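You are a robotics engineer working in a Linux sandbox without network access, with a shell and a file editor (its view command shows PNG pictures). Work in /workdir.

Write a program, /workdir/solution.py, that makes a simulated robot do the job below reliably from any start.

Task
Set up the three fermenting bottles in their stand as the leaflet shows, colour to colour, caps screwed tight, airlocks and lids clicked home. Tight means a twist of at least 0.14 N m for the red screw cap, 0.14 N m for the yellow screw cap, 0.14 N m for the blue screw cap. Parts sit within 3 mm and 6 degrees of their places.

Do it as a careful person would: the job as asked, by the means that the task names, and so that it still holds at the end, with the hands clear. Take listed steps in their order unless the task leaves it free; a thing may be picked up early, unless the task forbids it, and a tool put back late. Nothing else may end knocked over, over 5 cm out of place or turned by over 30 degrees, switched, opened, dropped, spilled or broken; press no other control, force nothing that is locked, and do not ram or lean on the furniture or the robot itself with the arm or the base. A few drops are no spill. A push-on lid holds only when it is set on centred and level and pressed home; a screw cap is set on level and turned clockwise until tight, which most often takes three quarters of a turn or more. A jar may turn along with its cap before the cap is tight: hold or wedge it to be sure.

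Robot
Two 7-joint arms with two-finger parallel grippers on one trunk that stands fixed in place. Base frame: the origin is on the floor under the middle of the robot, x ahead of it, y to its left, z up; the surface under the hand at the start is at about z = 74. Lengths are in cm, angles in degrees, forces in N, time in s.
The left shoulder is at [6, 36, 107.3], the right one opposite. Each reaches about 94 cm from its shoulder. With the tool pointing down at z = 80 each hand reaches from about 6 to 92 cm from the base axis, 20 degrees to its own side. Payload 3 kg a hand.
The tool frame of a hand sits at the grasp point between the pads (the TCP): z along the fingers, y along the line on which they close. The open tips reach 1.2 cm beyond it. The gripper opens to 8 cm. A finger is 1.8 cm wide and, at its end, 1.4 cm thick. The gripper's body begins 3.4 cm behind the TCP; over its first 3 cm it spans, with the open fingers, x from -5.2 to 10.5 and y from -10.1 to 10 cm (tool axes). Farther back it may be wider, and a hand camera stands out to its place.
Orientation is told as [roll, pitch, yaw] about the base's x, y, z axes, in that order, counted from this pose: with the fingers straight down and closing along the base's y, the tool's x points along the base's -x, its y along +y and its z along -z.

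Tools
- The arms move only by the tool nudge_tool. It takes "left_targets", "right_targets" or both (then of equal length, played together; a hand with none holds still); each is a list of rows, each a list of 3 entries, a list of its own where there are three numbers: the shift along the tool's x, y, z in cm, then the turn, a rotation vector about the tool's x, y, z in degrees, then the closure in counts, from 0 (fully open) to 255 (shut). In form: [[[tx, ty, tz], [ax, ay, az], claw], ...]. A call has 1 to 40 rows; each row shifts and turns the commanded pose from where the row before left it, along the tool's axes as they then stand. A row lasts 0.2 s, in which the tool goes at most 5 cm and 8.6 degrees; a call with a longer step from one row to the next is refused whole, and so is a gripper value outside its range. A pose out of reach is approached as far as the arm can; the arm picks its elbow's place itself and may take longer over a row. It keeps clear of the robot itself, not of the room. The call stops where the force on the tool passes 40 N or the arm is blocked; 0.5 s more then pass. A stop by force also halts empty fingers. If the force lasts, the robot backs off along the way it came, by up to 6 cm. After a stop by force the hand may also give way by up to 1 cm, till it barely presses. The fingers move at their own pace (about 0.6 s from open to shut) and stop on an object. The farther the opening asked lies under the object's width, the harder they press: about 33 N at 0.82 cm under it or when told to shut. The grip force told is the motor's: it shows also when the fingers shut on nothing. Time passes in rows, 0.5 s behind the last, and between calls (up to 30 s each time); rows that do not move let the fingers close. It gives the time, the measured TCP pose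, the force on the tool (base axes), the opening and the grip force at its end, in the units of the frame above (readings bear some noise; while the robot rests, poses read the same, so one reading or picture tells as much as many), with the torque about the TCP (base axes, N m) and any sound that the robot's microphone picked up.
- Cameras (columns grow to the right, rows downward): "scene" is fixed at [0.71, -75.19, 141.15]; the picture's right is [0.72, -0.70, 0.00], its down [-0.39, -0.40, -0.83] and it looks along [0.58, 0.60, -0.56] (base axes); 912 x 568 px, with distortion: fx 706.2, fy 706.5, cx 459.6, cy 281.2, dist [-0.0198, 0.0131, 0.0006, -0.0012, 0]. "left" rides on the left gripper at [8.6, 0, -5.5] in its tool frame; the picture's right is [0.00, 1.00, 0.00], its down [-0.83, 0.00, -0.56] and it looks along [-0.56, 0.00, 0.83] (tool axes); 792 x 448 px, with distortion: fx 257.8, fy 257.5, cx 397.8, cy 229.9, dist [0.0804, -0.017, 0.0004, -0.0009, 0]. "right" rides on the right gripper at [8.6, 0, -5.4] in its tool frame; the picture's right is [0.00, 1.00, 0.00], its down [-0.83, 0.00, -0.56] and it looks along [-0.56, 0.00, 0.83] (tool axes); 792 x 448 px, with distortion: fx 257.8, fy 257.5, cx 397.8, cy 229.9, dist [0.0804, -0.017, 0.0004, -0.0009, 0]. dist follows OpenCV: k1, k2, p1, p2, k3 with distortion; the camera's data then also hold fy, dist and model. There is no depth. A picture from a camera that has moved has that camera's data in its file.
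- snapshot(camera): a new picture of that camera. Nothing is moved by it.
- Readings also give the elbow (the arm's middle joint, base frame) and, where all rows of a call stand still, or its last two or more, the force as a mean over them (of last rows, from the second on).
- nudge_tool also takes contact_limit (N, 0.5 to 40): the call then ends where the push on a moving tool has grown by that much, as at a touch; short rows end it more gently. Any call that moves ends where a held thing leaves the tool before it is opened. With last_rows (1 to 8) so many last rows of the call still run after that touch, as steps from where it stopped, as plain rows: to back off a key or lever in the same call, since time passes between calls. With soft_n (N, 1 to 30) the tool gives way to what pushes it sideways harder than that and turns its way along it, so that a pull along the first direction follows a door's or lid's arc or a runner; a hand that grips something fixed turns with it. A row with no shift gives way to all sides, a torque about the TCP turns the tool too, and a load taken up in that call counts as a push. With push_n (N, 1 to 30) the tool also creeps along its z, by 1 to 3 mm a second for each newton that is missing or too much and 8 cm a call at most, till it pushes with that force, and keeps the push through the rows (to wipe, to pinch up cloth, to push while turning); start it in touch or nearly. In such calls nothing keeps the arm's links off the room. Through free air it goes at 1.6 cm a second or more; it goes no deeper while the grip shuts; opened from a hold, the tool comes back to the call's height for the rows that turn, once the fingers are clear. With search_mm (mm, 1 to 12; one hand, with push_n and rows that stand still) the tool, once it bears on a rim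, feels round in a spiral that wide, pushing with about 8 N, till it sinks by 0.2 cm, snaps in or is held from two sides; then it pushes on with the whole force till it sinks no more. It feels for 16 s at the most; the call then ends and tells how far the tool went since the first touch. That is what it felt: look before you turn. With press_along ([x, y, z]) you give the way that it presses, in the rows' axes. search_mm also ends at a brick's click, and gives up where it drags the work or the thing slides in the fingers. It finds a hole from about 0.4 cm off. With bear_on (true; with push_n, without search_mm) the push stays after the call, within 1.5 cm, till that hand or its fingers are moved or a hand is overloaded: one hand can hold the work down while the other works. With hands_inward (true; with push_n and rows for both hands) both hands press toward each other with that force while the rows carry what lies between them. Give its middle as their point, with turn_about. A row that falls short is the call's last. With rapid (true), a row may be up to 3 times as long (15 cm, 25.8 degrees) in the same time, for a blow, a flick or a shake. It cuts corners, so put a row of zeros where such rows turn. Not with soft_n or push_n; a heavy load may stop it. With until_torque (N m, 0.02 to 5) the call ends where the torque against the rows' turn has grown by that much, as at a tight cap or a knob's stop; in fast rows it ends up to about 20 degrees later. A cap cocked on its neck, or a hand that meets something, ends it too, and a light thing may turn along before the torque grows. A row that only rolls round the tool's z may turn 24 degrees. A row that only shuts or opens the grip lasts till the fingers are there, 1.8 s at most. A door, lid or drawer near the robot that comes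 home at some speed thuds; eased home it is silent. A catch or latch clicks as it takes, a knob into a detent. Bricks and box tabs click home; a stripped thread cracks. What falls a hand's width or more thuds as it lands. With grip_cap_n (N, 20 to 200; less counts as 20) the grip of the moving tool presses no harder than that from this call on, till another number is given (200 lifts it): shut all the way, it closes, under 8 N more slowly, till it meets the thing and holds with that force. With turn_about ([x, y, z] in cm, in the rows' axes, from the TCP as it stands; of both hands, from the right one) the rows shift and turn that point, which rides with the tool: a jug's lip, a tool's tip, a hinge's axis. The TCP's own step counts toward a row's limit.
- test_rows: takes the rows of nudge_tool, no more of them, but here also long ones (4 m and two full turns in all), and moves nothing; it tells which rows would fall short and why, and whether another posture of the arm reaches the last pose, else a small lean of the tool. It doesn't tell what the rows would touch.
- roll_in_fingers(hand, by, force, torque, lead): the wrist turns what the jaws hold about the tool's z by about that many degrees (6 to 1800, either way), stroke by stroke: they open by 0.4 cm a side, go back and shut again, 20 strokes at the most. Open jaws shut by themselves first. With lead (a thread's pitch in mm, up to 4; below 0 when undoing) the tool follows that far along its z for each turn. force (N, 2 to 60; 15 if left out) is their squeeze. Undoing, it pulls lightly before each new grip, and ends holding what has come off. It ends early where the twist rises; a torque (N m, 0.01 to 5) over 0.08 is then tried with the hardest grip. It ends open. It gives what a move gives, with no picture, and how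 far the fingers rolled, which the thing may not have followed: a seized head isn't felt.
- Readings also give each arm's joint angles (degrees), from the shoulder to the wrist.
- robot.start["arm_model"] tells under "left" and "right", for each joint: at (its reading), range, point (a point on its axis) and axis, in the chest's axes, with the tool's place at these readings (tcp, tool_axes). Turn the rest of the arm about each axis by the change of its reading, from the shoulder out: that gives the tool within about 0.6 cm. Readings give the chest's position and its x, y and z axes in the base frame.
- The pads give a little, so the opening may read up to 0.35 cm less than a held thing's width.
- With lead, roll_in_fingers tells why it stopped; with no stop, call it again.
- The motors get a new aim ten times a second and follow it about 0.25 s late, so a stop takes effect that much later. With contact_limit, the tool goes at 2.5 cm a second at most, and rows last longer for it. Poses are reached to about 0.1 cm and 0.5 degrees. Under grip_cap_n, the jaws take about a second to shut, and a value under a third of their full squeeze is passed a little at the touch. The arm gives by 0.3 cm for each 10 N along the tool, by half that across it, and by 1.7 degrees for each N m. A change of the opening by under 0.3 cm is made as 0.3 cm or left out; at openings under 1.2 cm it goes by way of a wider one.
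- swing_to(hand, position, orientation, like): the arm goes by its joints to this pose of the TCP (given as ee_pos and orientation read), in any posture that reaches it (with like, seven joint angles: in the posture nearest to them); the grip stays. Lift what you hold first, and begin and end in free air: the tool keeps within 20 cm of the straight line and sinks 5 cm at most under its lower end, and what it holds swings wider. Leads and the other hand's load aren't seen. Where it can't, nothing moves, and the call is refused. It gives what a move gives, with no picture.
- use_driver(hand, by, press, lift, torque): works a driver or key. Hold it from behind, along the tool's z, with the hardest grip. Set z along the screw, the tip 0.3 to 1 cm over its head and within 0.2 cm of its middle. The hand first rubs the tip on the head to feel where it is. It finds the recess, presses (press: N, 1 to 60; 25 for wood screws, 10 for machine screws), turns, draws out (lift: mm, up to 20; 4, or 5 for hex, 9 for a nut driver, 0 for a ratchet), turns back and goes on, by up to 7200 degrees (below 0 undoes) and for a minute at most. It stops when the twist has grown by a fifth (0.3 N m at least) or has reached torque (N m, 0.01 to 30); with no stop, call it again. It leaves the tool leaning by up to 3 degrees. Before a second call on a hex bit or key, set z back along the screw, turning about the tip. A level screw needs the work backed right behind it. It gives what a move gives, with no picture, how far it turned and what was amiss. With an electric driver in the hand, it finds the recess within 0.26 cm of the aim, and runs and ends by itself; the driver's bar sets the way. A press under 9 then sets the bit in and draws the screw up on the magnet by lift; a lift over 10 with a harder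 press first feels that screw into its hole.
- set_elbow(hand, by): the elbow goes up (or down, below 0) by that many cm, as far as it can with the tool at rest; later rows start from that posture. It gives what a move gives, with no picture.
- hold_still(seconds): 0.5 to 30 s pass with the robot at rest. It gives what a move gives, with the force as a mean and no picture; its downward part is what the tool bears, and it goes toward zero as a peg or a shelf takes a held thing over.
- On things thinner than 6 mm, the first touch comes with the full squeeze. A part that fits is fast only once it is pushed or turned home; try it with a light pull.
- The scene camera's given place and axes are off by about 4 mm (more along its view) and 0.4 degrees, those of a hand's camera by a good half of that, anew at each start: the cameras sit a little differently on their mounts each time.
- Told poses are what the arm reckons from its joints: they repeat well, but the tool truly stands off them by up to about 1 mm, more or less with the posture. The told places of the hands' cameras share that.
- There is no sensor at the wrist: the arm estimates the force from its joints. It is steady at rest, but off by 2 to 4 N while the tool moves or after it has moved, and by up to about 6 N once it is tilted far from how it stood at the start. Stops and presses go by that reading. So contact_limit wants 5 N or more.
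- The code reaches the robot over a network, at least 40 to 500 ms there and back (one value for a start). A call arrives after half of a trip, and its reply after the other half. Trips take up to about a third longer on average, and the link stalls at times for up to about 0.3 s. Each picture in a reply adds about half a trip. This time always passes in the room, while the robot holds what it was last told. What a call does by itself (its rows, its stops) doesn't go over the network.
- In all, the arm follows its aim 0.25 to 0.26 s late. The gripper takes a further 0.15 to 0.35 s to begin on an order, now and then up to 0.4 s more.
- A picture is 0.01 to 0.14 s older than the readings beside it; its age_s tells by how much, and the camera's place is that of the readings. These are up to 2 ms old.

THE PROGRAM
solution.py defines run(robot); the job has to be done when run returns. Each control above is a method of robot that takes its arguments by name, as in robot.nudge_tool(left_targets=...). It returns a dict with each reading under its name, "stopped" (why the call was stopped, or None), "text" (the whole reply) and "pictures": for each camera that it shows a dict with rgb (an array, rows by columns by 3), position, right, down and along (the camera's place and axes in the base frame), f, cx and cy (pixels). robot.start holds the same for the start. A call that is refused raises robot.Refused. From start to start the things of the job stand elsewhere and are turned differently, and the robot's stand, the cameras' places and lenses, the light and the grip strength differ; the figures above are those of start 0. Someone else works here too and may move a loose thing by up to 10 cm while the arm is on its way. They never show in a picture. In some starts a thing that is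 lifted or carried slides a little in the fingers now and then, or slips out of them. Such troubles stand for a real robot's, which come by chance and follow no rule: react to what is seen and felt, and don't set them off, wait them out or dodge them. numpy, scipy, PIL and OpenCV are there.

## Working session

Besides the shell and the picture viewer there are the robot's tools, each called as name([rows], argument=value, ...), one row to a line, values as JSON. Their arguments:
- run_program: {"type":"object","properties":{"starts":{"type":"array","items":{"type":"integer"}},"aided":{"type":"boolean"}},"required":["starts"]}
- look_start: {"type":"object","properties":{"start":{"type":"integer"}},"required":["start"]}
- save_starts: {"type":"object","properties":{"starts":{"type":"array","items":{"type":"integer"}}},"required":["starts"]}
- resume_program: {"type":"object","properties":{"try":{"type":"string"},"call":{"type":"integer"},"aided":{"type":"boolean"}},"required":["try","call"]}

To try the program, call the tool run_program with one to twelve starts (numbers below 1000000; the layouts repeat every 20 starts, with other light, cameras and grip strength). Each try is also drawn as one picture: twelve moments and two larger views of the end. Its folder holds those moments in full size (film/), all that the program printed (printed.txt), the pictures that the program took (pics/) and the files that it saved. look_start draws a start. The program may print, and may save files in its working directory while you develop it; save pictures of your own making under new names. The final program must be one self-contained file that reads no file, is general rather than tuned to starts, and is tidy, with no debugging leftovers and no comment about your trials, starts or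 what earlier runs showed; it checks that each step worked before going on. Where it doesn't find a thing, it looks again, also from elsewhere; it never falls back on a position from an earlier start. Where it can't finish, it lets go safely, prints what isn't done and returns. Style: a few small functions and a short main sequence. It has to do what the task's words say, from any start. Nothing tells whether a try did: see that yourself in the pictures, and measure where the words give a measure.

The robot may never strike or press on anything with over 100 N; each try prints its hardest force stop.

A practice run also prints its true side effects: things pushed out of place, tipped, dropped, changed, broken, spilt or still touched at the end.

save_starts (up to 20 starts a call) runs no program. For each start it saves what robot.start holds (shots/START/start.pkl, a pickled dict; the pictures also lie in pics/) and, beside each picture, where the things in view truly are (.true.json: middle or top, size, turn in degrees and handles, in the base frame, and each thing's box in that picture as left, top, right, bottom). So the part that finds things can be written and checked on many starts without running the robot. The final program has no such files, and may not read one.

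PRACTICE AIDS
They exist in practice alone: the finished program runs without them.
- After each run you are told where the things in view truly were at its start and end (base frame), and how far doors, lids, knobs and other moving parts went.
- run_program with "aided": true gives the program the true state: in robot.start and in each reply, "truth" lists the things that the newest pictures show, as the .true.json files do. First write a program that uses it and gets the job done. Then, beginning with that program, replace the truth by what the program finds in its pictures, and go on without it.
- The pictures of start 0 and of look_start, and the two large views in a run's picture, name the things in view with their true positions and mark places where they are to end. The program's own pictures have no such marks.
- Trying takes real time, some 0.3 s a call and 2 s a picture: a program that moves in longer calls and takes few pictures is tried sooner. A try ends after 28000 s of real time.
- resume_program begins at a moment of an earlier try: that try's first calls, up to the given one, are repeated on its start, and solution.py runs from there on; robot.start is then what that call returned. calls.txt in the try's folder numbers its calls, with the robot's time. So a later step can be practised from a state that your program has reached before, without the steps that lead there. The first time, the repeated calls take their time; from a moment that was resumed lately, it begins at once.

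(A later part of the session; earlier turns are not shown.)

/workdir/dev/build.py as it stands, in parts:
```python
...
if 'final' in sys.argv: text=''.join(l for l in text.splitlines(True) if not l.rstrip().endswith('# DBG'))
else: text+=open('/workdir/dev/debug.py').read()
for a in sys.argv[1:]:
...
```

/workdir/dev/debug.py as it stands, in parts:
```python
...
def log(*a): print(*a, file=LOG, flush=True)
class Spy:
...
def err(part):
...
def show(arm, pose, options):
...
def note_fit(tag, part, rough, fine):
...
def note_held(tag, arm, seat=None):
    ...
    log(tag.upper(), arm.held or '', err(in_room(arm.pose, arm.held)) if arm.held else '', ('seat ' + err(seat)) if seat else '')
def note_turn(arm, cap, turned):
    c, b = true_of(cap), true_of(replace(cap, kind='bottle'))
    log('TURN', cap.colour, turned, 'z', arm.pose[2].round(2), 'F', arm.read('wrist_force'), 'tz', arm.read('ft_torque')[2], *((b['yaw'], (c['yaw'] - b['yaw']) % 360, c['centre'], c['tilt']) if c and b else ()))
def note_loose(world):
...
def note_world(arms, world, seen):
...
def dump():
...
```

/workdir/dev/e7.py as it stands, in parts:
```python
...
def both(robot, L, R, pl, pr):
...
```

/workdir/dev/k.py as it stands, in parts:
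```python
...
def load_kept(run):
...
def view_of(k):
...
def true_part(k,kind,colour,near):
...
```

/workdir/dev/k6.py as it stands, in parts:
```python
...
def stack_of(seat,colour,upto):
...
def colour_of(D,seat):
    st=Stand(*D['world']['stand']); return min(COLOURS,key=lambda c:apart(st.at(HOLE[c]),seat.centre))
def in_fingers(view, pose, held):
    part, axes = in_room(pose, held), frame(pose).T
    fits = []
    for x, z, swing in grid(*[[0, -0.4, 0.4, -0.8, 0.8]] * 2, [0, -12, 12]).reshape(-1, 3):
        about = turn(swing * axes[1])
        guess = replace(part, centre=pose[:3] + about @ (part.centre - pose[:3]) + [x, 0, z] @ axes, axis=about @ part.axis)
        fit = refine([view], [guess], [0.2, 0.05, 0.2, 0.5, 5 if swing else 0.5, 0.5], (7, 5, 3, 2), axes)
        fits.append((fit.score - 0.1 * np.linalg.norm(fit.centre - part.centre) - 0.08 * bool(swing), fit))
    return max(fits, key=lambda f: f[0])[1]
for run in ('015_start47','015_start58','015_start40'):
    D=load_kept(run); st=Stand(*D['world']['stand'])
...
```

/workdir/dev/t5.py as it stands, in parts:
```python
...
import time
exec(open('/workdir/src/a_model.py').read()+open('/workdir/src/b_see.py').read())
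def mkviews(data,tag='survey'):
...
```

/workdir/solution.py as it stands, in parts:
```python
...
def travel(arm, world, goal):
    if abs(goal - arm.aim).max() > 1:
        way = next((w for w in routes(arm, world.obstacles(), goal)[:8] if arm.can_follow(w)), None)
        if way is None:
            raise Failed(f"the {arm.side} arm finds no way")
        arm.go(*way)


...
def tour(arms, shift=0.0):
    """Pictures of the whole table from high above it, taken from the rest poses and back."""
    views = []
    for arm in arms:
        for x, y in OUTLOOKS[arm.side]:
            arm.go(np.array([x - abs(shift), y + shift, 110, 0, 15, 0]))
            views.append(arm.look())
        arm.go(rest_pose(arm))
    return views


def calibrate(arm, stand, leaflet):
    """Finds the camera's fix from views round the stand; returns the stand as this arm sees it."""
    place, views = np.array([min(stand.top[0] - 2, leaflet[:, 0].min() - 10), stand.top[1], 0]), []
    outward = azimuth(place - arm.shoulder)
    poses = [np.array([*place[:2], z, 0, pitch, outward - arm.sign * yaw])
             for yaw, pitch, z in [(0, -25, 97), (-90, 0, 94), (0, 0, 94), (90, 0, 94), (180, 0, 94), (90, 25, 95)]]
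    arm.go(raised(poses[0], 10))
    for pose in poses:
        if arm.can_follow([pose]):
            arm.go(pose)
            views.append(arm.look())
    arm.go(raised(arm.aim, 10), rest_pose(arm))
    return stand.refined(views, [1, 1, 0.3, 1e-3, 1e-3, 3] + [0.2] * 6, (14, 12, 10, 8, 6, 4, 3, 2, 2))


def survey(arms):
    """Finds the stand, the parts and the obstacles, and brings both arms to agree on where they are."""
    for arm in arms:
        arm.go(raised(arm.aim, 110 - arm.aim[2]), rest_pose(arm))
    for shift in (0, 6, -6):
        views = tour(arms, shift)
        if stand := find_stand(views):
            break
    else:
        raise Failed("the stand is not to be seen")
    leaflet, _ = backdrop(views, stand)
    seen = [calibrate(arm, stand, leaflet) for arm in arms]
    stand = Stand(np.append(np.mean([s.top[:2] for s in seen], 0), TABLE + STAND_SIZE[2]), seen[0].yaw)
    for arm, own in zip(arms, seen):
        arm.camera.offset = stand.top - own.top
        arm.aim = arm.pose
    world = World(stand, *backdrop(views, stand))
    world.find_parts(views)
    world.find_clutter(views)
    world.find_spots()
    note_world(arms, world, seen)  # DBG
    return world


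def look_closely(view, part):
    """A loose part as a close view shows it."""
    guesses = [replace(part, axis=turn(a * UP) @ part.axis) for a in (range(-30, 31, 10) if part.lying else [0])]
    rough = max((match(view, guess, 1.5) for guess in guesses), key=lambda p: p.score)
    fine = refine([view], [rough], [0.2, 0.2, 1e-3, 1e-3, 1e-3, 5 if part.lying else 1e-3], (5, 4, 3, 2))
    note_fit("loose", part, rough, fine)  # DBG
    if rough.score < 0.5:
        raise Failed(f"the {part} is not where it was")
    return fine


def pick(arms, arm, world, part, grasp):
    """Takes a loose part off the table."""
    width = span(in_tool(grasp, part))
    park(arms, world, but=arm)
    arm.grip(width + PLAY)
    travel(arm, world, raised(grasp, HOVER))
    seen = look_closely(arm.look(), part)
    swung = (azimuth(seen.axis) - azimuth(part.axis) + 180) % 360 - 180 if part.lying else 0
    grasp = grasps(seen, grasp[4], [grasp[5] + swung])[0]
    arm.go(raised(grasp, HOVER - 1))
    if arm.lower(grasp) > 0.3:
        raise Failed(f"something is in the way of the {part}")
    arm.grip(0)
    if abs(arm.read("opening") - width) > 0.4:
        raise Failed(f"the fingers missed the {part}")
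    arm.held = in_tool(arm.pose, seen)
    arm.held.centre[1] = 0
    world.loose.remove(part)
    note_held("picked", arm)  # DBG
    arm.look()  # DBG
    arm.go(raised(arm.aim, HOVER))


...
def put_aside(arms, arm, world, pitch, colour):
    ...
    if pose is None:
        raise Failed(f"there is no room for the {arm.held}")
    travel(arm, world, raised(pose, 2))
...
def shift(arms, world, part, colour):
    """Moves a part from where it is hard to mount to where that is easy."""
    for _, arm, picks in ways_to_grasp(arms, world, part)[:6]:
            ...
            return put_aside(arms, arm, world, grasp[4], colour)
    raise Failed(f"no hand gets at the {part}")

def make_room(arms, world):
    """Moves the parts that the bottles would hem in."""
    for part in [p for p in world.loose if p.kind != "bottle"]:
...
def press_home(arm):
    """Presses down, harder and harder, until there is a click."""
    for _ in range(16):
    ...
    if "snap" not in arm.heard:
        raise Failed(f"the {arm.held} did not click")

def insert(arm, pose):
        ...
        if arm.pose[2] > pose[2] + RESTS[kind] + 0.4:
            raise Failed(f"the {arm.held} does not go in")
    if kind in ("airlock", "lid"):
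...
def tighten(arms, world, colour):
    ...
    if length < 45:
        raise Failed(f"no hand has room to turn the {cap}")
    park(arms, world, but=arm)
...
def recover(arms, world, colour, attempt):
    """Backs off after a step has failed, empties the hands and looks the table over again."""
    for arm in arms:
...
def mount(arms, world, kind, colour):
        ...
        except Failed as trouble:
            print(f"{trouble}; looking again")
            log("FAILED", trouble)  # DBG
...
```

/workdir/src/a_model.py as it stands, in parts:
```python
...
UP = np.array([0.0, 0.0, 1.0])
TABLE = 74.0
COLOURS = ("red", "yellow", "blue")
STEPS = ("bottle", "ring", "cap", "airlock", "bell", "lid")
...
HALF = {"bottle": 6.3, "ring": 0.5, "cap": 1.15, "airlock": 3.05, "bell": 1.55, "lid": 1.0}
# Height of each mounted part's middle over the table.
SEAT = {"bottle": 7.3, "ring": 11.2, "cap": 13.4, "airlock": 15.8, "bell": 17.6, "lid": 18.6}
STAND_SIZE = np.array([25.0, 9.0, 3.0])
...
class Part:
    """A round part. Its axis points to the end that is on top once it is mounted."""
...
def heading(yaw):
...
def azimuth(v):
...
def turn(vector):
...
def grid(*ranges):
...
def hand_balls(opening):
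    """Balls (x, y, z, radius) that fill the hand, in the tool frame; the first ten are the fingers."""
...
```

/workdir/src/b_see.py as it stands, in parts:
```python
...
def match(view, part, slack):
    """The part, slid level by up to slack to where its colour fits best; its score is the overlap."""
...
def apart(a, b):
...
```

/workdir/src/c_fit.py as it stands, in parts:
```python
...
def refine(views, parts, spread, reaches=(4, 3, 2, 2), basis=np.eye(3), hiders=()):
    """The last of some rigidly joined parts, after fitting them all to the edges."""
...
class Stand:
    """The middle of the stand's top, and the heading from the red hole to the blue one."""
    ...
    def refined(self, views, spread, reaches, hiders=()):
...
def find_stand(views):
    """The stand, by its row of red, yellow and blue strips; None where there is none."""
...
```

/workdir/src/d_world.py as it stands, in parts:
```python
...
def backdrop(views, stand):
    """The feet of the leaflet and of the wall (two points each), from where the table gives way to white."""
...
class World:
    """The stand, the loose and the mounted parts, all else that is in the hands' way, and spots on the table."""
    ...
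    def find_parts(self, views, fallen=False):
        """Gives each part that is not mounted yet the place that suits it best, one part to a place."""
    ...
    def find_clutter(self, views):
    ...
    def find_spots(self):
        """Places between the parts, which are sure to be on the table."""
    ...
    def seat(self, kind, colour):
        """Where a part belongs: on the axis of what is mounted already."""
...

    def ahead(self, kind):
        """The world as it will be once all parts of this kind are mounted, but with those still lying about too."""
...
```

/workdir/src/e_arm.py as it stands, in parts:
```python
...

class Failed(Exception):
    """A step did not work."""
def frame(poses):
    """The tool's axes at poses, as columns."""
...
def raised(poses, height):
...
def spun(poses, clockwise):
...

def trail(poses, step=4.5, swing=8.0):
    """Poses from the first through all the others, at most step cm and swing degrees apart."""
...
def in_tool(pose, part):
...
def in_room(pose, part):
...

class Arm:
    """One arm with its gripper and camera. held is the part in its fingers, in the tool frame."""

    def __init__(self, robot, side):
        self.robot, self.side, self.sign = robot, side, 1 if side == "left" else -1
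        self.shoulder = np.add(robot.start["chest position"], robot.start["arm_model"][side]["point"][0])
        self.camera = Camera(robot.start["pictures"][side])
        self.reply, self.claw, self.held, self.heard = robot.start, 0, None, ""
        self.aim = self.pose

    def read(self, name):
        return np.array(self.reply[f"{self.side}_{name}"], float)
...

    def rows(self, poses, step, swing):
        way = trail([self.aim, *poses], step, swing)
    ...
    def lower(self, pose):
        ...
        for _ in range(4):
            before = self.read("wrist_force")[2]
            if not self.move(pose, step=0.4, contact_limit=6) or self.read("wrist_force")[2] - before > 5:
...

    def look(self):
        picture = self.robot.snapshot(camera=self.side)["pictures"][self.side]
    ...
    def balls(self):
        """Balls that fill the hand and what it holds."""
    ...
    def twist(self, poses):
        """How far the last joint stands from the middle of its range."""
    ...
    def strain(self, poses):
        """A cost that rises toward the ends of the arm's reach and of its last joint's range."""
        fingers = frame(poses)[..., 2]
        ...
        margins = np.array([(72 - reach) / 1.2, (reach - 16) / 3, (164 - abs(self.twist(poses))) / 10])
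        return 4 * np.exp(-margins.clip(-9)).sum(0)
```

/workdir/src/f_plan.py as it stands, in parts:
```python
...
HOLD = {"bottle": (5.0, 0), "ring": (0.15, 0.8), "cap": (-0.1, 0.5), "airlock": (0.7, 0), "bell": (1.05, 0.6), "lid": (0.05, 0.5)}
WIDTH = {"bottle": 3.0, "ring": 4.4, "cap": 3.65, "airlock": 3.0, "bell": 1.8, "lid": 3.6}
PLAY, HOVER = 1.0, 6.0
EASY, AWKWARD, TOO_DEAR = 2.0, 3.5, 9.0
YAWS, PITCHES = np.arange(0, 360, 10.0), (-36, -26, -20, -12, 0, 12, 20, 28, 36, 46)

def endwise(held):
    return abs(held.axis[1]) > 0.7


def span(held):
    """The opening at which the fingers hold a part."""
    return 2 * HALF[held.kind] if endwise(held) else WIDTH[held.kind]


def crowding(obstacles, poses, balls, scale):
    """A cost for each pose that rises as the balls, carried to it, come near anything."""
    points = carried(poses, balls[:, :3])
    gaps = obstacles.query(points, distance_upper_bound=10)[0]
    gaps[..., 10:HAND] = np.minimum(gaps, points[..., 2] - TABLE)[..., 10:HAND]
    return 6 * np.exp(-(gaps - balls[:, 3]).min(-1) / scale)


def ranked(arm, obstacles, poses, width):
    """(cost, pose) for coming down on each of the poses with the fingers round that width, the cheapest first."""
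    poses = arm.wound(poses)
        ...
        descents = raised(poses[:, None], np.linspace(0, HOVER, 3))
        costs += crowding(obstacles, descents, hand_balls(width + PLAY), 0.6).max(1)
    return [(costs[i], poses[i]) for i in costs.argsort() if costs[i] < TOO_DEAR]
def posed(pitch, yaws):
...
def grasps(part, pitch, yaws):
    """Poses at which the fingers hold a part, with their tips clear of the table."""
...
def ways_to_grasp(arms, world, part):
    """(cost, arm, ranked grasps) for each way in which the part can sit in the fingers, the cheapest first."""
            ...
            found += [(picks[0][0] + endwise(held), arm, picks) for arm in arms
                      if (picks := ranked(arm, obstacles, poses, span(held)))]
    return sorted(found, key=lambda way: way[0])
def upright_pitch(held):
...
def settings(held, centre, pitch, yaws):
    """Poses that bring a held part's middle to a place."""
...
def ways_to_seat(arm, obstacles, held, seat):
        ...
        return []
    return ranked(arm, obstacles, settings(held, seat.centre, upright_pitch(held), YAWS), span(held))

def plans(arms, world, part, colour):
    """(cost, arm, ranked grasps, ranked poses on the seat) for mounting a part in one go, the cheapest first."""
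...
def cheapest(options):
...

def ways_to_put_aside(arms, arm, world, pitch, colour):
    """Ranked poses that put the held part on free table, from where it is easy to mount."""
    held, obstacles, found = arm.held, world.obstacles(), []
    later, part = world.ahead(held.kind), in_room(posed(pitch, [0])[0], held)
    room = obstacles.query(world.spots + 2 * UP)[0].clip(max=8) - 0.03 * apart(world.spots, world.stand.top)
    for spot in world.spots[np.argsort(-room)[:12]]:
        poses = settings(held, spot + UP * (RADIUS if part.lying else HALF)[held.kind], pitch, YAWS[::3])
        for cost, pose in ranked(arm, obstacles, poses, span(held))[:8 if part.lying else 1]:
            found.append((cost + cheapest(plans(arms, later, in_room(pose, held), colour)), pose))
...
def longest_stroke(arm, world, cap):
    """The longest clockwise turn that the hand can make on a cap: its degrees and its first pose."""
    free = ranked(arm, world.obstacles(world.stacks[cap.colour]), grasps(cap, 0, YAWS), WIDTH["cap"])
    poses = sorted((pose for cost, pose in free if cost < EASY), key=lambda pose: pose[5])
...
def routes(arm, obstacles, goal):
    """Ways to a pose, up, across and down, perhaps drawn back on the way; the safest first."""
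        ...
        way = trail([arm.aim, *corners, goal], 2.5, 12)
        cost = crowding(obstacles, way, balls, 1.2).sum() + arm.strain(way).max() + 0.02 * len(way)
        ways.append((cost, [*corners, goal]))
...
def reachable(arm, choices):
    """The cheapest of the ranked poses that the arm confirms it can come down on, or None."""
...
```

```bash
cd /workdir/dev && cat > k7.py <<'EOF'
from k2 import *
np.set_printoptions(precision=2,suppress=True,linewidth=200)
exec(open('k6.py').read().split('def in_fingers')[0].split('\n',2)[2])
def chk(v,st,stack,seat,lift=0):
    sp=[.25,.25,.15,.01,.01,.01]; part=replace(seat,centre=seat.centre+lift*UP); rigid=[p for p in stack if p.kind!='bell']
    if len(stack)>1: top=refine([v],rigid,sp,(8,6,4,3,2,2),hiders=[part]); sh=top.centre-rigid[-1].centre
    else: top=st.refined([v],sp,(8,6,4,3,2,2),[part]); sh=top.top-st.top
    part.centre=part.centre+sh; stack=[replace(p,centre=p.centre+sh) for p in stack]
    f=refine([v],[part],[.08,.08,.3,1,1,1],(8,6,4,3,2),hiders=stack if seat.kind=='bell' else ()); m=match(v,part,.3)
    return f"top {top.score:.2f} edge {f.score:.2f} d {f.centre-part.centre} tilt {np.degrees(np.arccos(f.axis[2])):.1f} col {m.score:.2f}"
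for run in ('015_start47','015_start58','015_start40'):
    D=load_kept(run); st=Stand(*D['world']['stand'])
    for i,k in enumerate(D['kept']):
        if k['tag'] and k['tag'][0] in('after','tight'):
            v=view_of(k); seat=Part(**k['tag'][1]); c=colour_of(D,seat); n=STEPS.index(seat.kind); stack=stack_of(seat,c,min(n+2,6)); t=true_part(k,seat.kind,c,seat.centre)
            s=f"{run[-2:]} {i:3} {k['tag'][0]} {str(seat):15} {chk(v,st,stack[:n],seat,.42*(seat.kind=='cap' and k['tag'][0]=='after'))} true {t and t['centre']-seat.centre}"
            if n<5: s+=' || NEXT '+chk(v,st,stack[:n+1],stack[-1])[9:]
            print(s)
EOF
export OMP_NUM_THREADS=1; python k7.py | cut -c1-220
```

```text
47  25 after yellow bottle   top 0.92 edge 0.69 d [0.02 0.04 0.02] tilt 0.4 col 0.59 true [ 0.05 -0.07  0.  ] || NEXT edge 0.35 d [ 0.05 -0.06  0.28] tilt 0.2 col 0.00
47  29 after red bottle      top 0.83 edge 0.63 d [0.04 0.14 0.01] tilt 0.5 col 0.79 true [0.14 0.03 0.  ] || NEXT edge 0.33 d [ 0.07 -0.02  0.11] tilt 0.1 col 0.00
47  33 after blue bottle     top 0.80 edge 0.80 d [ 0.05  0.02 -0.1 ] tilt 0.8 col 0.82 true [0.06 0.03 0.  ] || NEXT edge 0.28 d [0.03 0.05 0.11] tilt 0.3 col 0.00
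47  37 after yellow ring     top 0.74 edge 0.93 d [-0.02 -0.05 -0.02] tilt 0.2 col 0.71 true [ 0.05 -0.07  0.  ] || NEXT edge 0.39 d [-0.05  0.01  0.01] tilt 0.1 col 0.23
47  41 after red ring        top 0.69 edge 0.94 d [ 0.07  0.02 -0.05] tilt 0.1 col 0.61 true [0.04 0.03 0.  ] || NEXT edge 0.33 d [-0.05 -0.01 -0.07] tilt 0.1 col 0.16
47  45 after blue ring       top 0.74 edge 0.98 d [0.04 0.   0.02] tilt 0.0 col 0.77 true [ 0.06 -0.07  0.  ] || NEXT edge 0.27 d [-0.01 -0.02  0.19] tilt 0.0 col 0.19
47  49 after yellow cap      top 0.71 edge 0.92 d [ 0.05  0.   -0.01] tilt 0.2 col 0.68 true [0.05 0.03 0.4 ] || NEXT edge 0.29 d [ 0.04 -0.05 -0.04] tilt 0.4 col 0.35
47  51 tight yellow cap      top 0.72 edge 0.88 d [ 0.01 -0.   -0.01] tilt 0.1 col 0.74 true [ 0.15 -0.07  0.  ] || NEXT edge 0.11 d [ 0.   -0.01 -0.2 ] tilt 0.1 col 0.24
47  55 after red cap         top 0.71 edge 0.91 d [ 0.01 -0.02 -0.03] tilt 0.3 col 0.71 true [0.14 0.03 0.4 ] || NEXT edge 0.32 d [-0.03 -0.01  0.08] tilt 0.3 col 0.33
47  57 tight red cap         top 0.69 edge 0.81 d [ 0.04  0.03 -0.01] tilt 0.3 col 0.74 true [ 0.14 -0.07  0.  ] || NEXT edge 0.16 d [-0.06 -0.2   0.15] tilt 0.9 col 0.25
47  61 after blue cap        top 0.73 edge 0.95 d [ 0.01  0.02 -0.01] tilt 0.1 col 0.74 true None || NEXT edge 0.26 d [-0.06 -0.03 -0.05] tilt 0.2 col 0.36
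47  63 tight blue cap        top 0.42 edge 0.20 d [-0.02 -0.01  0.06] tilt 0.1 col 0.20 true None || NEXT edge 0.21 d [ 0.05  0.05 -0.03] tilt 0.2 col 0.68
47 102 after red airlock     top 0.71 edge 0.77 d [-0.   -0.03 -0.03] tilt 0.3 col 0.74 true [ 0.14 -0.07  0.  ] || NEXT edge 0.37 d [ 0.01 -0.01  0.05] tilt 0.0 col 0.04
47 147 after white bell      top 0.83 edge 0.93 d [-0.11  0.04 -0.04] tilt 0.3 col 0.81 true [0.04 0.03 0.  ] || NEXT edge 0.16 d [-0.04  0.   -0.13] tilt 0.1 col 0.04
47 151 after red lid         top 0.82 edge 0.93 d [-0.01 -0.   -0.05] tilt 0.3 col 0.89 true [ 0.14 -0.07  0.  ]
58  23 after yellow bottle   top 0.97 edge 0.67 d [0.05 0.13 0.02] tilt 0.6 col 0.62 true [-0.    0.11  0.  ] || NEXT edge 0.31 d [0.06 0.   0.1 ] tilt 0.2 col 0.00
58  27 after red bottle      top 0.90 edge 0.68 d [-0.02  0.07  0.03] tilt 0.2 col 0.84 true [-0.02  0.01  0.  ] || NEXT edge 0.41 d [-0.05 -0.04  0.16] tilt 0.1 col 0.00
58  31 after blue bottle     top 0.81 edge 0.77 d [ 0.05  0.08 -0.01] tilt 0.2 col 0.74 true [0.02 0.1  0.  ] || NEXT edge 0.31 d [ 0.07 -0.05  0.22] tilt 0.4 col 0.00
58  35 after yellow ring     top 0.83 edge 0.98 d [ 0.04  0.05 -0.04] tilt 0.2 col 0.81 true [-0.    0.11  0.  ] || NEXT edge 0.32 d [-0.05 -0.05 -0.11] tilt 0.1 col 0.26
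58  39 after red ring        top 0.89 edge 0.89 d [ 0.06 -0.05  0.02] tilt 0.1 col 0.64 true [0.08 0.01 0.  ] || NEXT edge 0.22 d [-0.11 -0.02 -0.16] tilt 0.0 col 0.36
58  43 after blue ring       top 0.81 edge 0.98 d [0.07 0.01 0.01] tilt 0.1 col 0.76 true [0.02 0.   0.  ] || NEXT edge 0.28 d [ 0.01 -0.02 -0.12] tilt 0.1 col 0.24
58  47 after yellow cap      top 0.76 edge 0.93 d [ 0.03  0.01 -0.01] tilt 0.1 col 0.73 true [-0.1   0.01  0.4 ] || NEXT edge 0.23 d [-0.18 -0.01  0.07] tilt 0.1 col 0.35
58  49 tight yellow cap      top 0.73 edge 0.98 d [-0.01  0.01 -0.01] tilt 0.0 col 0.71 true [-0.    0.21  0.  ] || NEXT edge 0.37 d [-0.01 -0.02 -0.01] tilt 0.2 col 0.29
58  53 after red cap         top 0.74 edge 0.92 d [-0.01  0.03 -0.03] tilt 0.3 col 0.75 true [-0.02  0.11  0.4 ] || NEXT edge 0.24 d [ 0.05 -0.02 -0.25] tilt 0.2 col 0.34
58  55 tight red cap         top 0.79 edge 0.95 d [ 0.01  0.   -0.01] tilt 0.2 col 0.71 true [0.08 0.11 0.  ] || NEXT edge 0.29 d [-0.02 -0.03  0.05] tilt 0.3 col 0.28
58  70 after blue cap        top 0.72 edge 0.95 d [ 0.02 -0.01 -0.02] tilt 0.3 col 0.73 true None || NEXT edge 0.17 d [-0.08  0.01 -0.24] tilt 0.4 col 0.37
58  72 tight blue cap        top 0.35 edge 0.24 d [0.04 0.05 0.03] tilt 0.1 col 0.18 true None || NEXT edge 0.18 d [0.06 0.1  0.11] tilt 0.4 col 0.70
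58 106 after red airlock     top 0.72 edge 0.58 d [-0.07  0.01  0.26] tilt 1.7 col 0.73 true [0.08 0.11 0.  ] || NEXT edge 0.41 d [0.07 0.02 0.22] tilt 0.3 col 0.03
58 149 after white bell      top 0.80 edge 0.96 d [-0.12 -0.01 -0.18] tilt 0.4 col 0.77 true [-0.02  0.01  0.  ] || NEXT edge 0.21 d [ 0.02 -0.01 -0.12] tilt 0.1 col 0.05
58 153 after red lid         top 0.79 edge 0.96 d [-0.01  0.   -0.08] tilt 0.4 col 0.89 true [0.08 0.11 0.  ]
40  23 after yellow bottle   top 0.94 edge 0.69 d [0.09 0.07 0.06] tilt 0.3 col 0.55 true [-0.04  0.08  0.  ] || NEXT edge 0.38 d [ 0.06 -0.01  0.05] tilt 0.1 col 0.00
40  27 after red bottle      top 0.87 edge 0.65 d [0.   0.14 0.01] tilt 1.1 col 0.70 true [-0.11  0.26  0.  ] || NEXT edge 0.36 d [ 0.02 -0.04  0.31] tilt 0.1 col 0.00
40  31 after blue bottle     top 0.72 edge 0.84 d [ 0.12  0.03 -0.04] tilt 0.5 col 0.61 true [-0.07  0.1   0.  ] || NEXT edge 0.35 d [ 0.04 -0.04  0.15] tilt 0.1 col 0.00
40  65 after red ring        top 0.79 edge 0.90 d [-0.01  0.07 -0.13] tilt 0.5 col 0.65 true [-0.11  0.26  0.  ] || NEXT edge 0.33 d [-0.04 -0.02  0.  ] tilt 0.0 col 0.18
40  69 after blue ring       top 0.61 edge 0.94 d [ 0.11  0.05 -0.13] tilt 0.3 col 0.71 true [-0.07  0.2   0.  ] || NEXT edge 0.37 d [ 0.05 -0.   -0.09] tilt 0.1 col 0.19
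40  73 after red cap         top 0.67 edge 0.93 d [ 0.06 -0.03 -0.  ] tilt 0.1 col 0.75 true [-0.11  0.26  0.4 ] || NEXT edge 0.41 d [-0.02  0.01 -0.03] tilt 0.2 col 0.35
40  75 tight red cap         top 0.29 edge 0.23 d [ 0.01  0.02 -0.08] tilt 0.1 col 0.00 true [10.29 -4.54 -7.8 ] || NEXT edge 0.17 d [-0.01  0.04 -0.07] tilt 0.4 col 0.00
40  79 after blue cap        top 0.76 edge 0.91 d [0.01 0.01 0.03] tilt 0.2 col 0.74 true None || NEXT edge 0.17 d [0.06 0.03 0.01] tilt 0.6 col 0.37
40  81 tight blue cap        top 0.75 edge 0.81 d [-0.01 -0.   -0.07] tilt 0.3 col 0.73 true None || NEXT edge 0.28 d [-0.02 -0.03 -0.03] tilt 0.1 col 0.28
40 125 after blue airlock    top 0.71 edge 0.74 d [0.   0.02 0.03] tilt 0.2 col 0.81 true None || NEXT edge 0.05 d [ 0.   -0.   -0.02] tilt 0.0 col 0.16
40 129 after white bell      top 0.85 edge 1.00 d [ 0.06 -0.04 -0.2 ] tilt 0.2 col 0.56 true [ 0.03 -0.1   0.  ] || NEXT edge 0.44 d [ 0.01  0.01 -0.07] tilt 0.2 col 0.21
40 133 after blue lid        top 0.84 edge 0.92 d [-0.02  0.05 -0.12] tilt 0.4 col 0.86 true None
```

```bash
cd /workdir && python - <<'EOF'
s=open('src/e_arm.py').read()
a=s.index('    def rows(self'); b=s.index('    def look(self')
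s=s[:a]+'''    def rows(self, poses, pace):
        way = trail([self.aim, *poses], *pace)
        back = np.swapaxes(frame(way[:-1]), 1, 2)
        shifts = (back @ np.diff(way[:, :3], axis=0)[..., None])[..., 0]
        turns = Rotation.from_matrix(back @ frame(way[1:])).as_rotvec(degrees=True)
        return [[s, t, self.claw] for s, t in zip(shifts.tolist(), turns.tolist())]

    def can_follow(self, poses):
        answer = self.robot.test_rows(**{f"{self.side}_targets": self.rows(poses, (40, 60))})
        note_test(self, poses, answer)  # DBG
        return f"{self.side} hand would fall short" not in answer

    def move(self, pose, pace=SLOW, **options):
        """Sends the tool straight toward a pose; tells whether it was stopped on the way."""
        rows = self.rows([pose], pace)
        while rows:
            self.reply = self.robot.nudge_tool(**{f"{self.side}_targets": rows[:40]}, **options)
            self.heard += self.reply.get("heard", "")
            rows = [] if self.reply["stopped"] else rows[40:]
        self.aim = self.pose if self.reply["stopped"] else pose
        show(self, pose, options)  # DBG
        if self.held and self.read("opening") < span(self.held) - 0.6:
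            part, self.held = self.held, None
            raise Failed(f"the {part} slipped out of the fingers")
        return bool(self.reply["stopped"])

    def go(self, *poses, pace=SLOW):
        """Moves through free air, where the tool shows how far off the reckoned aim is."""
        for pose in poses:
            if abs(pose - self.aim).max() > 0.2:
                stopped, miss = self.move(pose, pace), self.pose - pose
                if stopped or np.linalg.norm(miss[:3]) > 1.5:
                    self.aim = self.pose
                    self.shunned.append(pose)
                    raise Failed(f"the {self.side} arm did not get where it was sent")
                self.aim = pose + miss * (1 if abs(miss).max() > 2 or abs(miss[:3]).max() > 0.2 else 0.3)

    def lower(self, pose):
        """Moves down to a pose, or until the tool rests on something; returns how far it stayed above."""
        for _ in range(5):
            before = self.pose[2]
            if not self.move(pose, CREEP, contact_limit=6):
                break
            self.aim = raised(pose, self.pose[2] - pose[2])
            if before - self.pose[2] < 0.1:
                break
        return self.pose[2] - pose[2]

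    def press(self, force, clockwise=0.0):
        """Sets the aim deeper or higher so that the tool bears down with about that force."""
        deeper = np.clip(GIVE * (force - self.read("wrist_force")[2]), -0.3, 0.6)
        if self.move(spun(raised(self.aim, -deeper), clockwise), (0.2, 8)):
            raise Failed(f"the {self.side} hand pressed too hard")

    def grip(self, width):
        self.claw = int(255 * (1 - min(width, 8) / 8))
        self.move(self.aim)

    def release(self, width):
        """Takes the push off, then opens the fingers."""
        if np.linalg.norm((self.pose - self.aim)[:3]) > 0.15:
            self.move(self.pose)
        self.held = None
        self.grip(width)

'''+s[b:]
s=s.replace('''class Failed(Exception):''','''FAST, SLOW, CREEP = (4.5, 8.0), (1.2, 5.0), (0.4, 3.0)  # cm and degrees to a row
GIVE = 0.04  # cm that the tool falls behind its aim for each N that it presses


class Failed(Exception):''')
s=s.replace('def trail(poses, step=4.5, swing=8.0):','def trail(poses, step, swing):')
s=s.replace('''        self.aim = self.pose

    def read''','''        self.aim, self.shunned = self.pose, []

    def read''')
s=s.replace('''    """One arm with its gripper and camera. held is the part in its fingers, in the tool frame."""
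''','''    """One arm with its gripper and camera.

    aim is the commanded pose, held the part in the fingers (in the tool frame), shunned the poses that went wrong.
    """
''')
s=s.replace('''        return 4 * np.exp(-margins.clip(-9)).sum(0)
''','''        again = sum((abs(poses - pose) < [5, 5, 20, 9, 9, 35]).all(-1) for pose in self.shunned)
        return 4 * np.exp(-margins.clip(-9)).sum(0) + 1.5 * again
''').replace("toward the ends of the arm's reach and of its last joint's range.","toward the ends of the arm's reach and of its last joint's range, and near shunned poses.")
s=s.replace('''class Arm:''','''def endwise(held):
    return abs(held.axis[1]) > 0.7


def span(held):
    """The opening at which the fingers hold a part."""
    return 2 * HALF[held.kind] if endwise(held) else WIDTH[held.kind]


class Arm:''')
open('src/e_arm.py','w').write(s)

s=open('src/a_model.py').read()
s=s.replace('''# Height of each mounted''','''WIDTH = {"bottle": 3.0, "ring": 4.4, "cap": 3.65, "airlock": 3.0, "bell": 1.8, "lid": 3.6}  # where it is held
# Height of each mounted''')
open('src/a_model.py','w').write(s)

s=open('src/f_plan.py').read()
a=s.index('def endwise'); b=s.index('def crowding')
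s=s[:a]+s[b:]
s=s.replace('WIDTH = {"bottle": 3.0, "ring": 4.4, "cap": 3.65, "airlock": 3.0, "bell": 1.8, "lid": 3.6}\n','')
s=s.replace('PLAY, HOVER = 1.0, 6.0\n','PLAY, ROOMY = 1.2, 2.3  # how much wider than a part the fingers open, on the table and at the stand\nHOVER = 6.0\n')
s=s.replace('''def crowding(obstacles, poses, balls, scale):
    """A cost for each pose that rises as the balls, carried to it, come near anything."""
''','''def clearance(obstacles, poses, balls):
    """For each pose, how near the balls, carried to it, come to anything."""
''').replace('return 6 * np.exp(-(gaps - balls[:, 3]).min(-1) / scale)','return (gaps - balls[:, 3]).min(-1)')
s=s.replace('def ranked(arm, obstacles, poses, width):','def ranked(arm, obstacles, poses, opening):').replace('with the fingers round that width','with the fingers at that opening')
s=s.replace('costs += crowding(obstacles, descents, hand_balls(width + PLAY), 0.6).max(1)','costs += 6 * np.exp(-clearance(obstacles, descents, hand_balls(opening)).min(1) / 0.6)')
s=s.replace('(picks := ranked(arm, obstacles, poses, span(held)))','(picks := ranked(arm, obstacles, poses, span(held) + PLAY))')
s=s.replace('upright_pitch(held), YAWS), span(held))','upright_pitch(held), YAWS), span(held) + ROOMY)')
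s=s.replace('ranked(arm, obstacles, poses, span(held))[:8','ranked(arm, obstacles, poses, span(held) + PLAY)[:8')
s=s.replace('grasps(cap, 0, YAWS), WIDTH["cap"])','grasps(cap, 0, YAWS), WIDTH["cap"] + ROOMY)')
s=s.replace('cost = crowding(obstacles, way, balls, 1.2).sum() +','cost = 6 * np.exp(-clearance(obstacles, way, balls) / 1.2).sum() +')
s=s.replace('''def ways_to_put_aside(arms, arm, world, pitch, colour):
    """Ranked poses that put the held part on free table, from where it is easy to mount."""
    held, obstacles, found = arm.held, world.obstacles(), []
    later, part = world.ahead(held.kind), in_room(posed(pitch, [0])[0], held)
''','''def resting_pitch(held):
    """The pitch at which the held part can be put on the table: upright where that is possible."""
    pitch = upright_pitch(held)
    if endwise(held):
        return 0.0
    return pitch if abs(pitch) < 55 and held.kind != "airlock" else pitch - np.copysign(90, pitch)


def ways_to_put_aside(arms, arm, world):
    """Ranked poses that put the held part on free table, from where it is easy to mount."""
    held, pitch, obstacles, found = arm.held, resting_pitch(arm.held), world.obstacles(), []
    later, part, colour = world.ahead(held.kind), in_room(posed(pitch, [0])[0], held), world.stack_for(held)
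''')
open('src/f_plan.py','w').write(s)

s=open('src/d_world.py').read()
s=s.replace('''    def ahead(self, kind):''','''    def stack_for(self, part):
        """The colour of the stack that a part is meant for."""
        return part.colour if part.colour in COLOURS else min(COLOURS, key=lambda c: len(self.stacks[c]))

    def ahead(self, kind):''')
open('src/d_world.py','w').write(s)
s=open('src/a_model.py').read()
s=s.replace('COLOURS = ("red", "yellow", "blue")','COLOURS = ("yellow", "red", "blue")  # the middle one first, while there is most room round it')
open('src/a_model.py','w').write(s)

s=open('dev/debug.py').read()
s+='''
def note_test(arm, poses, answer):
    if f"{arm.side} hand would fall short" in answer: log("   test", arm.side, poses[-1], str(answer[f"{arm.side} hand would fall short"])[:130])
'''
s=s.replace("def note_turn(arm, cap, turned):","def note_turn(arm, cap, turned=0):")
open('dev/debug.py','w').write(s)
EOF
cat > src/g_job.py <<'EOF'
# ---------------------------------------------------------------- looking round

OUTLOOKS = {"left": [(40, 34), (47, 6), (64, 10), (56, 40)], "right": [(43, -24), (59, -22), (64, -52), (50, -56)]}
CLOSE = (8, 6, 4, 3, 2, 2)  # pixels within which edges are sought in a close view, round by round


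def rest_pose(arm):
    return np.array([38, 50 * arm.sign, 110, 0, 0, 0.0])


def travel(arm, world, goal):
    """Takes the hand to a pose, fast only where there is plenty of room."""
    if abs(goal - arm.aim).max() > 1:
        obstacles = world.obstacles()
        way = next((w for w in routes(arm, obstacles, goal)[:8] if arm.can_follow(w)), None)
        if way is None:
            arm.shunned.append(goal)
            raise Failed(f"the {arm.side} arm finds no way")
        for pose in way:
            roomy = clearance(obstacles, trail([arm.aim, pose], 2.5, 12), arm.balls()).min() > 4.5
            arm.go(pose, pace=FAST if roomy and pose[2] > arm.aim[2] - 3 else SLOW)


def park(arms, world, but=None):
    for arm in arms:
        if arm is not but:
            travel(arm, world, rest_pose(arm))


def tour(arms, shift):
    """Pictures of the whole table from high above it, taken from the rest poses and back."""
    views = []
    for arm in arms:
        for x, y in OUTLOOKS[arm.side]:
            arm.go(np.array([x - abs(shift), y + shift, 110, 0, 15, 0]), pace=FAST)
            views.append(arm.look())
        arm.go(rest_pose(arm), pace=FAST)
    return views


def calibrate(arm, stand, leaflet):
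    """Finds the camera's fix from views round the stand; returns the stand as this arm sees it."""
    place, views = np.array([min(stand.top[0] - 2, leaflet[:, 0].min() - 10), stand.top[1], 0]), []
    outward = azimuth(place - arm.shoulder)
    poses = [np.array([*place[:2], z, 0, pitch, outward - arm.sign * yaw])
             for yaw, pitch, z in [(0, -25, 97), (-90, 0, 94), (0, 0, 94), (90, 0, 94), (180, 0, 94), (90, 25, 95)]]
    arm.go(raised(poses[0], 10), pace=FAST)
    for pose in poses:
        if arm.can_follow([pose]):
            arm.go(pose, pace=FAST)
            views.append(arm.look())
    arm.go(raised(arm.aim, 10), rest_pose(arm), pace=FAST)
    return stand.refined(views, [1, 1, 0.05, 1e-3, 1e-3, 3] + [0.2] * 6, (14, 12, 10, *CLOSE))


def survey(arms):
    """Finds the stand, the parts and the obstacles, and brings both arms to agree on where they are."""
    for arm in arms:
        arm.go(raised(arm.aim, 110 - arm.aim[2]), rest_pose(arm), pace=FAST)
    for shift in (0, 6, -6):
        views = tour(arms, shift)
        if stand := find_stand(views):
            break
    else:
        raise Failed("the stand is not to be seen")
    leaflet, _ = backdrop(views, stand)
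    seen = [calibrate(arm, stand, leaflet) for arm in arms]
    stand = Stand(np.append(np.mean([s.top[:2] for s in seen], 0), TABLE + STAND_SIZE[2]), seen[0].yaw)
    for arm, own in zip(arms, seen):
        arm.camera.offset = stand.top - own.top
        arm.aim = arm.pose
    world = World(stand, *backdrop(views, stand))
    world.find_parts(views)
    world.find_clutter(views)
    world.find_spots()
    note_world(arms, world, seen)  # DBG
    return world


def on_table(view, part):
    """A loose part as a close view shows it."""
    guesses = [replace(part, axis=turn(a * UP) @ part.axis) for a in (range(-30, 31, 10) if part.lying else [0])]
    rough = max((match(view, guess, 1.5) for guess in guesses), key=lambda p: p.score)
    fine = refine([view], [rough], [0.2, 0.2, 1e-3, 1e-3, 1e-3, 5 if part.lying else 1e-3], CLOSE[2:])
    note_fit("loose", part, rough, fine)  # DBG
    if rough.score < 0.5:
        raise Failed(f"the {part} is not where it was")
    return fine


def in_fingers(view, pose, held):
    """The held part as a view shows it; it may have slid or swung between the pads."""
    part, axes, fits = in_room(pose, held), frame(pose).T, []
    for x, z, swing in grid(*[[0, -0.4, 0.4, -0.8, 0.8]] * 2, [0, -12, 12]).reshape(-1, 3):
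        about = turn(swing * axes[1])
        guess = replace(part, centre=pose[:3] + about @ (part.centre - pose[:3]) + [x, 0, z] @ axes, axis=about @ part.axis)
        fit = refine([view], [guess], [0.2, 0.05, 0.2, 0.5, 5 if swing else 0.5, 0.5], (7, 5, 3, 2), axes)
        fits.append((fit.score - 0.1 * np.linalg.norm(fit.centre - part.centre) - 0.08 * bool(swing), fit))
    return max(fits, key=lambda f: f[0])[1]


def seat_in_view(view, world, kind, colour, hider):
    """A part's seat as a close view shows it, by the stack under it or, while that is mere glass, by the stand."""
    seat, stack, spread = world.seat(kind, colour), world.stacks[colour][:STEPS.index(kind)], [0.25, 0.25, 0.15] + [0.01] * 3
    if len(stack) > 1:
        fit = refine([view], stack[:4], spread, CLOSE, hiders=[hider, *stack[4:]])
        shift = fit.centre - stack[:4][-1].centre
    else:
        fit = world.stand.refined([view], spread, CLOSE, [hider, *sum(world.stacks.values(), [])])
        shift = fit.top - world.stand.top
    log("SEAT", round(fit.score, 2), shift)  # DBG
    return replace(seat, centre=seat.centre + shift * (fit.score > 0.4))


def height_over_seat(view, world, kind, colour, expected):
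    """How far over its seat a view shows a part that has been put there."""
    seat = seat_in_view(view, world, kind, colour, world.seat(kind, colour))
    part, hiders = replace(seat, centre=seat.centre + expected * UP), world.stacks[colour] * (kind == "bell")
    fit = max((refine([view], [part], [0.08, 0.08, 0.3, 1, 1, 1], r, hiders=hiders) for r in (CLOSE, CLOSE[3:])), key=lambda p: p.score)
    log("SITS", part, round(fit.score, 2), round(match(view, part, 0.3).score, 2), fit.centre - part.centre, err(seat))  # DBG
    if fit.score + match(view, part, 0.3).score < 1.05 or abs(fit.centre[2] - part.centre[2]) > 0.35:
        raise Failed(f"the {part} is not on its seat")
    return fit.centre[2] - seat.centre[2]


# ---------------------------------------------------------------- doing

# How far over its seat a part first meets what takes it, and how far over it a light push leaves it.
ENTRY = {"bottle": 2.0, "ring": 2.9, "cap": 1.5, "airlock": 1.8, "bell": 3.0, "lid": 1.7}
RESTS = {"bottle": 0.0, "ring": 0.0, "cap": 0.42, "airlock": 0.15, "bell": 0.3, "lid": 0.3}
CLICKS = ("airlock", "lid")
NUDGES = [(0, 0), (0, 0), (0.2, 0), (-0.2, 0), (0, 0.2), (0, -0.2)]
TIGHT, CAP_PUSH = 0.14, 26.0  # N m, N


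def pick(arm, world, part, grasp):
    """Takes a loose part off the table."""
    width, seen = span(in_tool(grasp, part)), part
    arm.grip(width + PLAY)
    travel(arm, world, raised(grasp, HOVER))
    while True:
        last, seen = seen, on_table(arm.look(), seen)
        if apart(seen.centre, part.centre) > 2:
            raise Failed(f"the {part} is being moved")
        swung = (azimuth(seen.axis) - azimuth(last.axis) + 180) % 360 - 180 if part.lying else 0
        grasp = grasps(seen, grasp[4], [grasp[5] + swung])[0]
        arm.go(raised(grasp, HOVER - 1))
        if apart(seen.centre, last.centre) < 0.6 or last is not part:
            break
    if arm.lower(grasp) > 0.3:
        arm.shunned.append(grasp)
        raise Failed(f"something is in the way of the {part}")
    arm.grip(0)
    if abs(arm.read("opening") - width) > 0.4:
        raise Failed(f"the fingers missed the {part}")
    arm.held = in_tool(arm.pose, seen)
    arm.held.centre[1] = 0
    world.loose.remove(part)
    note_held("picked", arm)  # DBG
    arm.go(raised(arm.aim, HOVER))


def put_aside(arms, arm, world):
    pose = reachable(arm, ways_to_put_aside(arms, arm, world))
    if pose is None:
        raise Failed(f"there is no room for the {arm.held}")
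    travel(arm, world, raised(pose, 2.5))
    arm.lower(raised(pose, -0.3))
    world.loose.append(in_room(pose, arm.held))
    arm.release(span(arm.held) + PLAY)
    arm.go(raised(arm.aim, HOVER))


def shift(arms, world, part):
    """Moves a part from where it is hard to mount to where that is easy."""
    for _, arm, picks in ways_to_grasp(arms, world, part)[:6]:
        park(arms, world, but=arm)
        if (grasp := reachable(arm, picks)) is not None:
            log("SHIFT", part, part.centre, arm.side, grasp, picks[0][0])  # DBG
            pick(arm, world, part, grasp)
            return put_aside(arms, arm, world)
    raise Failed(f"no hand gets at the {part}")


def make_room(arms, world):
    """Moves the parts that the bottles would hem in."""
    for part in [p for p in world.loose if p.kind != "bottle"]:
        later = world.ahead(part.kind)
        if cheapest(plans(arms, later, part, world.stack_for(part))) > AWKWARD:
            if cheapest(ways_to_grasp(arms, world, part)) + 1 < cheapest(ways_to_grasp(arms, later, part)):
                shift(arms, world, part)


def fetch(arms, world, seat, colour, limit):
    """Picks up the part for a seat, if it can be mounted in one go at less than that cost; returns the arm that has it."""
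    options = [(*plan, part) for part in world.loose_for(seat) for plan in plans(arms, world, part, colour)]
    for cost, arm, picks, puts, part in sorted((o for o in options if o[0] < limit), key=lambda o: o[0]):
        park(arms, world, but=arm)
        if (grasp := reachable(arm, picks)) is not None and reachable(arm, puts) is not None:
            log("FETCH", part, part.centre, arm.side, grasp, round(cost, 2))  # DBG
            pick(arm, world, part, grasp)
            return arm


def aligned(arm, world, colour, yaw):
    """The pose that brings the held part onto its seat, from one view of both."""
    note_held("hover", arm, world.seat(arm.held.kind, colour))  # DBG
    view = arm.look()
    part = in_fingers(view, arm.pose, arm.held)
    log("HELD", round(part.score, 2), in_tool(arm.pose, part).centre - arm.held.centre, round(upright_pitch(in_tool(arm.pose, part)) - upright_pitch(arm.held), 1), err(part))  # DBG
    if part.score < 0.5:
        raise Failed(f"the {part} has shifted too far in the fingers")
    arm.held = in_tool(arm.pose, part)
    return settings(arm.held, seat_in_view(view, world, part.kind, colour, part).centre, upright_pitch(arm.held), [yaw])[0]


def insert(arm, world, colour, pose):
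    """Lowers the held part onto its seat; where it lands on a rim, lifts it, looks again and tries a little aside."""
    kind = arm.held.kind
    for nudge in NUDGES:
        arm.go(raised(pose, ENTRY[kind] + 2))
        pose = aligned(arm, world, colour, pose[5])
        pose[:3] += nudge @ heading(pose[5] + np.array([0, 90]))
        arm.go(raised(pose, ENTRY[kind] + 0.6))
        arm.heard = ""
        if arm.lower(raised(pose, RESTS[kind] - 0.4)) < 0.8:
            return
    raise Failed(f"the {arm.held} does not go in")


def press_home(arm):
    """Presses down, harder and harder, until there is a click."""
    lowest = arm.pose[2] - 1.2
    while "snap" not in arm.heard:
        if arm.read("wrist_force")[2] > 31 or arm.pose[2] < lowest or arm.move(raised(arm.aim, -0.2), CREEP):
            if "snap" not in arm.heard:
                raise Failed(f"the {arm.held} did not click")


def mount(arms, world, kind, colour):
    """Fetches a part, puts it on its seat and checks that it is there."""
    seat = world.seat(kind, colour)
    if len(world.stacks[colour]) > STEPS.index(kind):
        return
    arm = fetch(arms, world, seat, colour, AWKWARD)
    if arm is None:
        shift(arms, world, world.loose_for(seat)[0])
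        arm = fetch(arms, world, seat, colour, TOO_DEAR)
    pose = arm and reachable(arm, ways_to_seat(arm, world.obstacles(world.stacks[colour]), arm.held, seat))
    if pose is None:
        raise Failed(f"no hand gets the {seat} to its seat")
    travel(arm, world, raised(pose, ENTRY[kind] + 2))
    insert(arm, world, colour, pose)
    if kind in CLICKS:
        press_home(arm)
    note_held("in", arm, seat)  # DBG
    arm.release(span(arm.held) + ROOMY)
    arm.go(raised(arm.aim, HOVER))
    note_held("after", arm, seat)  # DBG
    height_over_seat(arm.look(), world, kind, colour, RESTS[kind] * (kind == "cap"))
    world.stacks[colour].append(seat)


def stroke(arm, start, length):
    """Grips the cap, bears down so that its bottle stays put, and turns; returns the mean twist."""
    arm.go(start, pace=(1.2, 8))
    arm.grip(0)
    if abs(arm.read("opening") - WIDTH["cap"]) > 0.4:
        raise Failed("the fingers missed the cap")
    arm.press(CAP_PUSH)
    arm.press(CAP_PUSH)
    twists = []
    for _ in range(6):
        arm.press(CAP_PUSH, length / 6)
        twists.append(arm.read("ft_torque")[2])
        note_turn(arm, STATE["cap"])  # DBG
    if arm.pose[2] < start[2] - 1:
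        raise Failed("the fingers slid off the cap")
    arm.release(WIDTH["cap"] + ROOMY)
    return np.mean(twists)


def tighten(arms, world, colour):
    """Screws a cap down by two turns or more, until a whole stroke takes enough more twist than the free-running first."""
    cap = world.stacks[colour][-1]
    arm, length, start = max(((a, *longest_stroke(a, world, cap)) for a in arms), key=lambda o: o[1] + 0.5 * o[0].aim[0])
    log("TIGHTEN", colour, arm.side, length, start); STATE["cap"] = cap  # DBG
    if length < 45:
        raise Failed(f"no hand has room to turn the {cap}")
    park(arms, world, but=arm)
    arm.grip(WIDTH["cap"] + ROOMY)
    travel(arm, world, raised(start, HOVER))
    note_held("cap", arm, cap)  # DBG
    start[:3] += seat_in_view(arm.look(), world, "airlock", colour, world.seat("bottle", colour)).centre - world.seat("airlock", colour).centre
    arm.go(raised(start, 3))
    if arm.lower(start) > 0.3:
        arm.shunned.append(start)
        raise Failed(f"something is in the way of the {cap}")
    twists = [stroke(arm, start, length) for _ in range(int(np.ceil(720 / length)))]
    while twists[-1] - twists[0] < TIGHT and len(twists) * length < 1400:
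        twists.append(stroke(arm, start, length))
    arm.go(raised(arm.aim, HOVER))
    note_held("tight", arm, cap)  # DBG
    if height_over_seat(arm.look(), world, "cap", colour, 0) > 0.18:
        raise Failed(f"the {cap} is not screwed down")
    print(f"the {cap} is down, with a twist of {twists[-1] - twists[0]:.2f} N m")
    log("TWISTS", np.array(twists))  # DBG


def recover(arms, world, attempt):
    """Backs off after a step has failed, empties the hands and looks the table over again."""
    for arm in sorted(arms, key=lambda a: a.held is not None):
        if arm.held is None and arm.aim[2] < 100:
            arm.release(max(arm.read("opening") + PLAY, 3))
        if arm.aim[2] < 100:
            arm.go(raised(arm.aim, HOVER))
        arm.look()  # DBG
        if arm.held:
            put_aside(arms, arm, world)
        travel(arm, world, rest_pose(arm))
        arm.grip(8)
    world.find_parts(tour(arms, (0, 5, -5)[attempt % 3]), fallen=True)
    note_loose(world)  # DBG


def persist(step, arms, world, *what):
    """Tries a step until it works, recovering after each failure; tells whether it did."""
    for attempt in range(4):
        try:
            step(arms, world, *what)
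            return True
        except Failed as trouble:
            print(f"{trouble}; looking again")
            log("FAILED", trouble)  # DBG
        for _ in range(3):
            try:
                recover(arms, world, attempt)
                break
            except Failed as trouble:
                print(f"{trouble}; backing off")
                log("FAILED2", trouble)  # DBG
    return False


def run(robot):
    robot = Spy(robot)  # DBG
    arms, undone = [Arm(robot, side) for side in ("left", "right")], {}
    try:
        world = survey(arms)
        persist(make_room, arms, world)
        for kind in STEPS:
            for colour in (c for c in COLOURS if c not in undone):
                if not persist(mount, arms, world, kind, colour) or kind == "cap" and not persist(tighten, arms, world, colour):
                    undone[colour] = kind
        park(arms, world)
    except Failed as trouble:
        print("not done:", trouble)
    finally:  # DBG
        dump()  # DBG
    for colour, kind in undone.items():
        print(f"not done: the {colour} bottle from its {kind} on")
EOF
python - <<'EOF'
s=open('/workdir/src/d_world.py').read()
s=s.replace('''    def stack_for(self''','''    def loose_for(self, seat):
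        parts = [p for p in self.loose if (p.kind, p.colour) == (seat.kind, seat.colour)]
        if not parts:
            raise Failed(f"the {seat} is not to be seen")
        return parts

    def stack_for(self''')
open('/workdir/src/d_world.py','w').write(s)
EOF
grep -n "OUTLOOKS\|HOLE\[c\]\|COLOURS" src/[a-f]*.py
```

```text
src/a_model.py:12:COLOURS = ("yellow", "red", "blue")  # the middle one first, while there is most room round it
src/c_fit.py:121:        spots = {c: stand.at(HOLE[c] + np.linspace(-2.5, 2.5, 9), STRIP_ASIDE)[None] for c in COLOURS}
src/c_fit.py:122:        return sum(min(v.sample(v.maps[c], spots[c]).mean() for c in COLOURS) for v in views)
src/d_world.py:81:    stacks: dict = field(default_factory=lambda: {c: [] for c in COLOURS})
src/d_world.py:93:        wanted = [(k, "white" if k == "bell" else c) for c in COLOURS for k in STEPS[len(self.stacks[c]):]]
src/d_world.py:140:        return part.colour if part.colour in COLOURS else min(COLOURS, key=lambda c: len(self.stacks[c]))
src/d_world.py:145:        stacks = {c: [self.seat(k, c) for k in STEPS[:step + 1]] for c in COLOURS}
```

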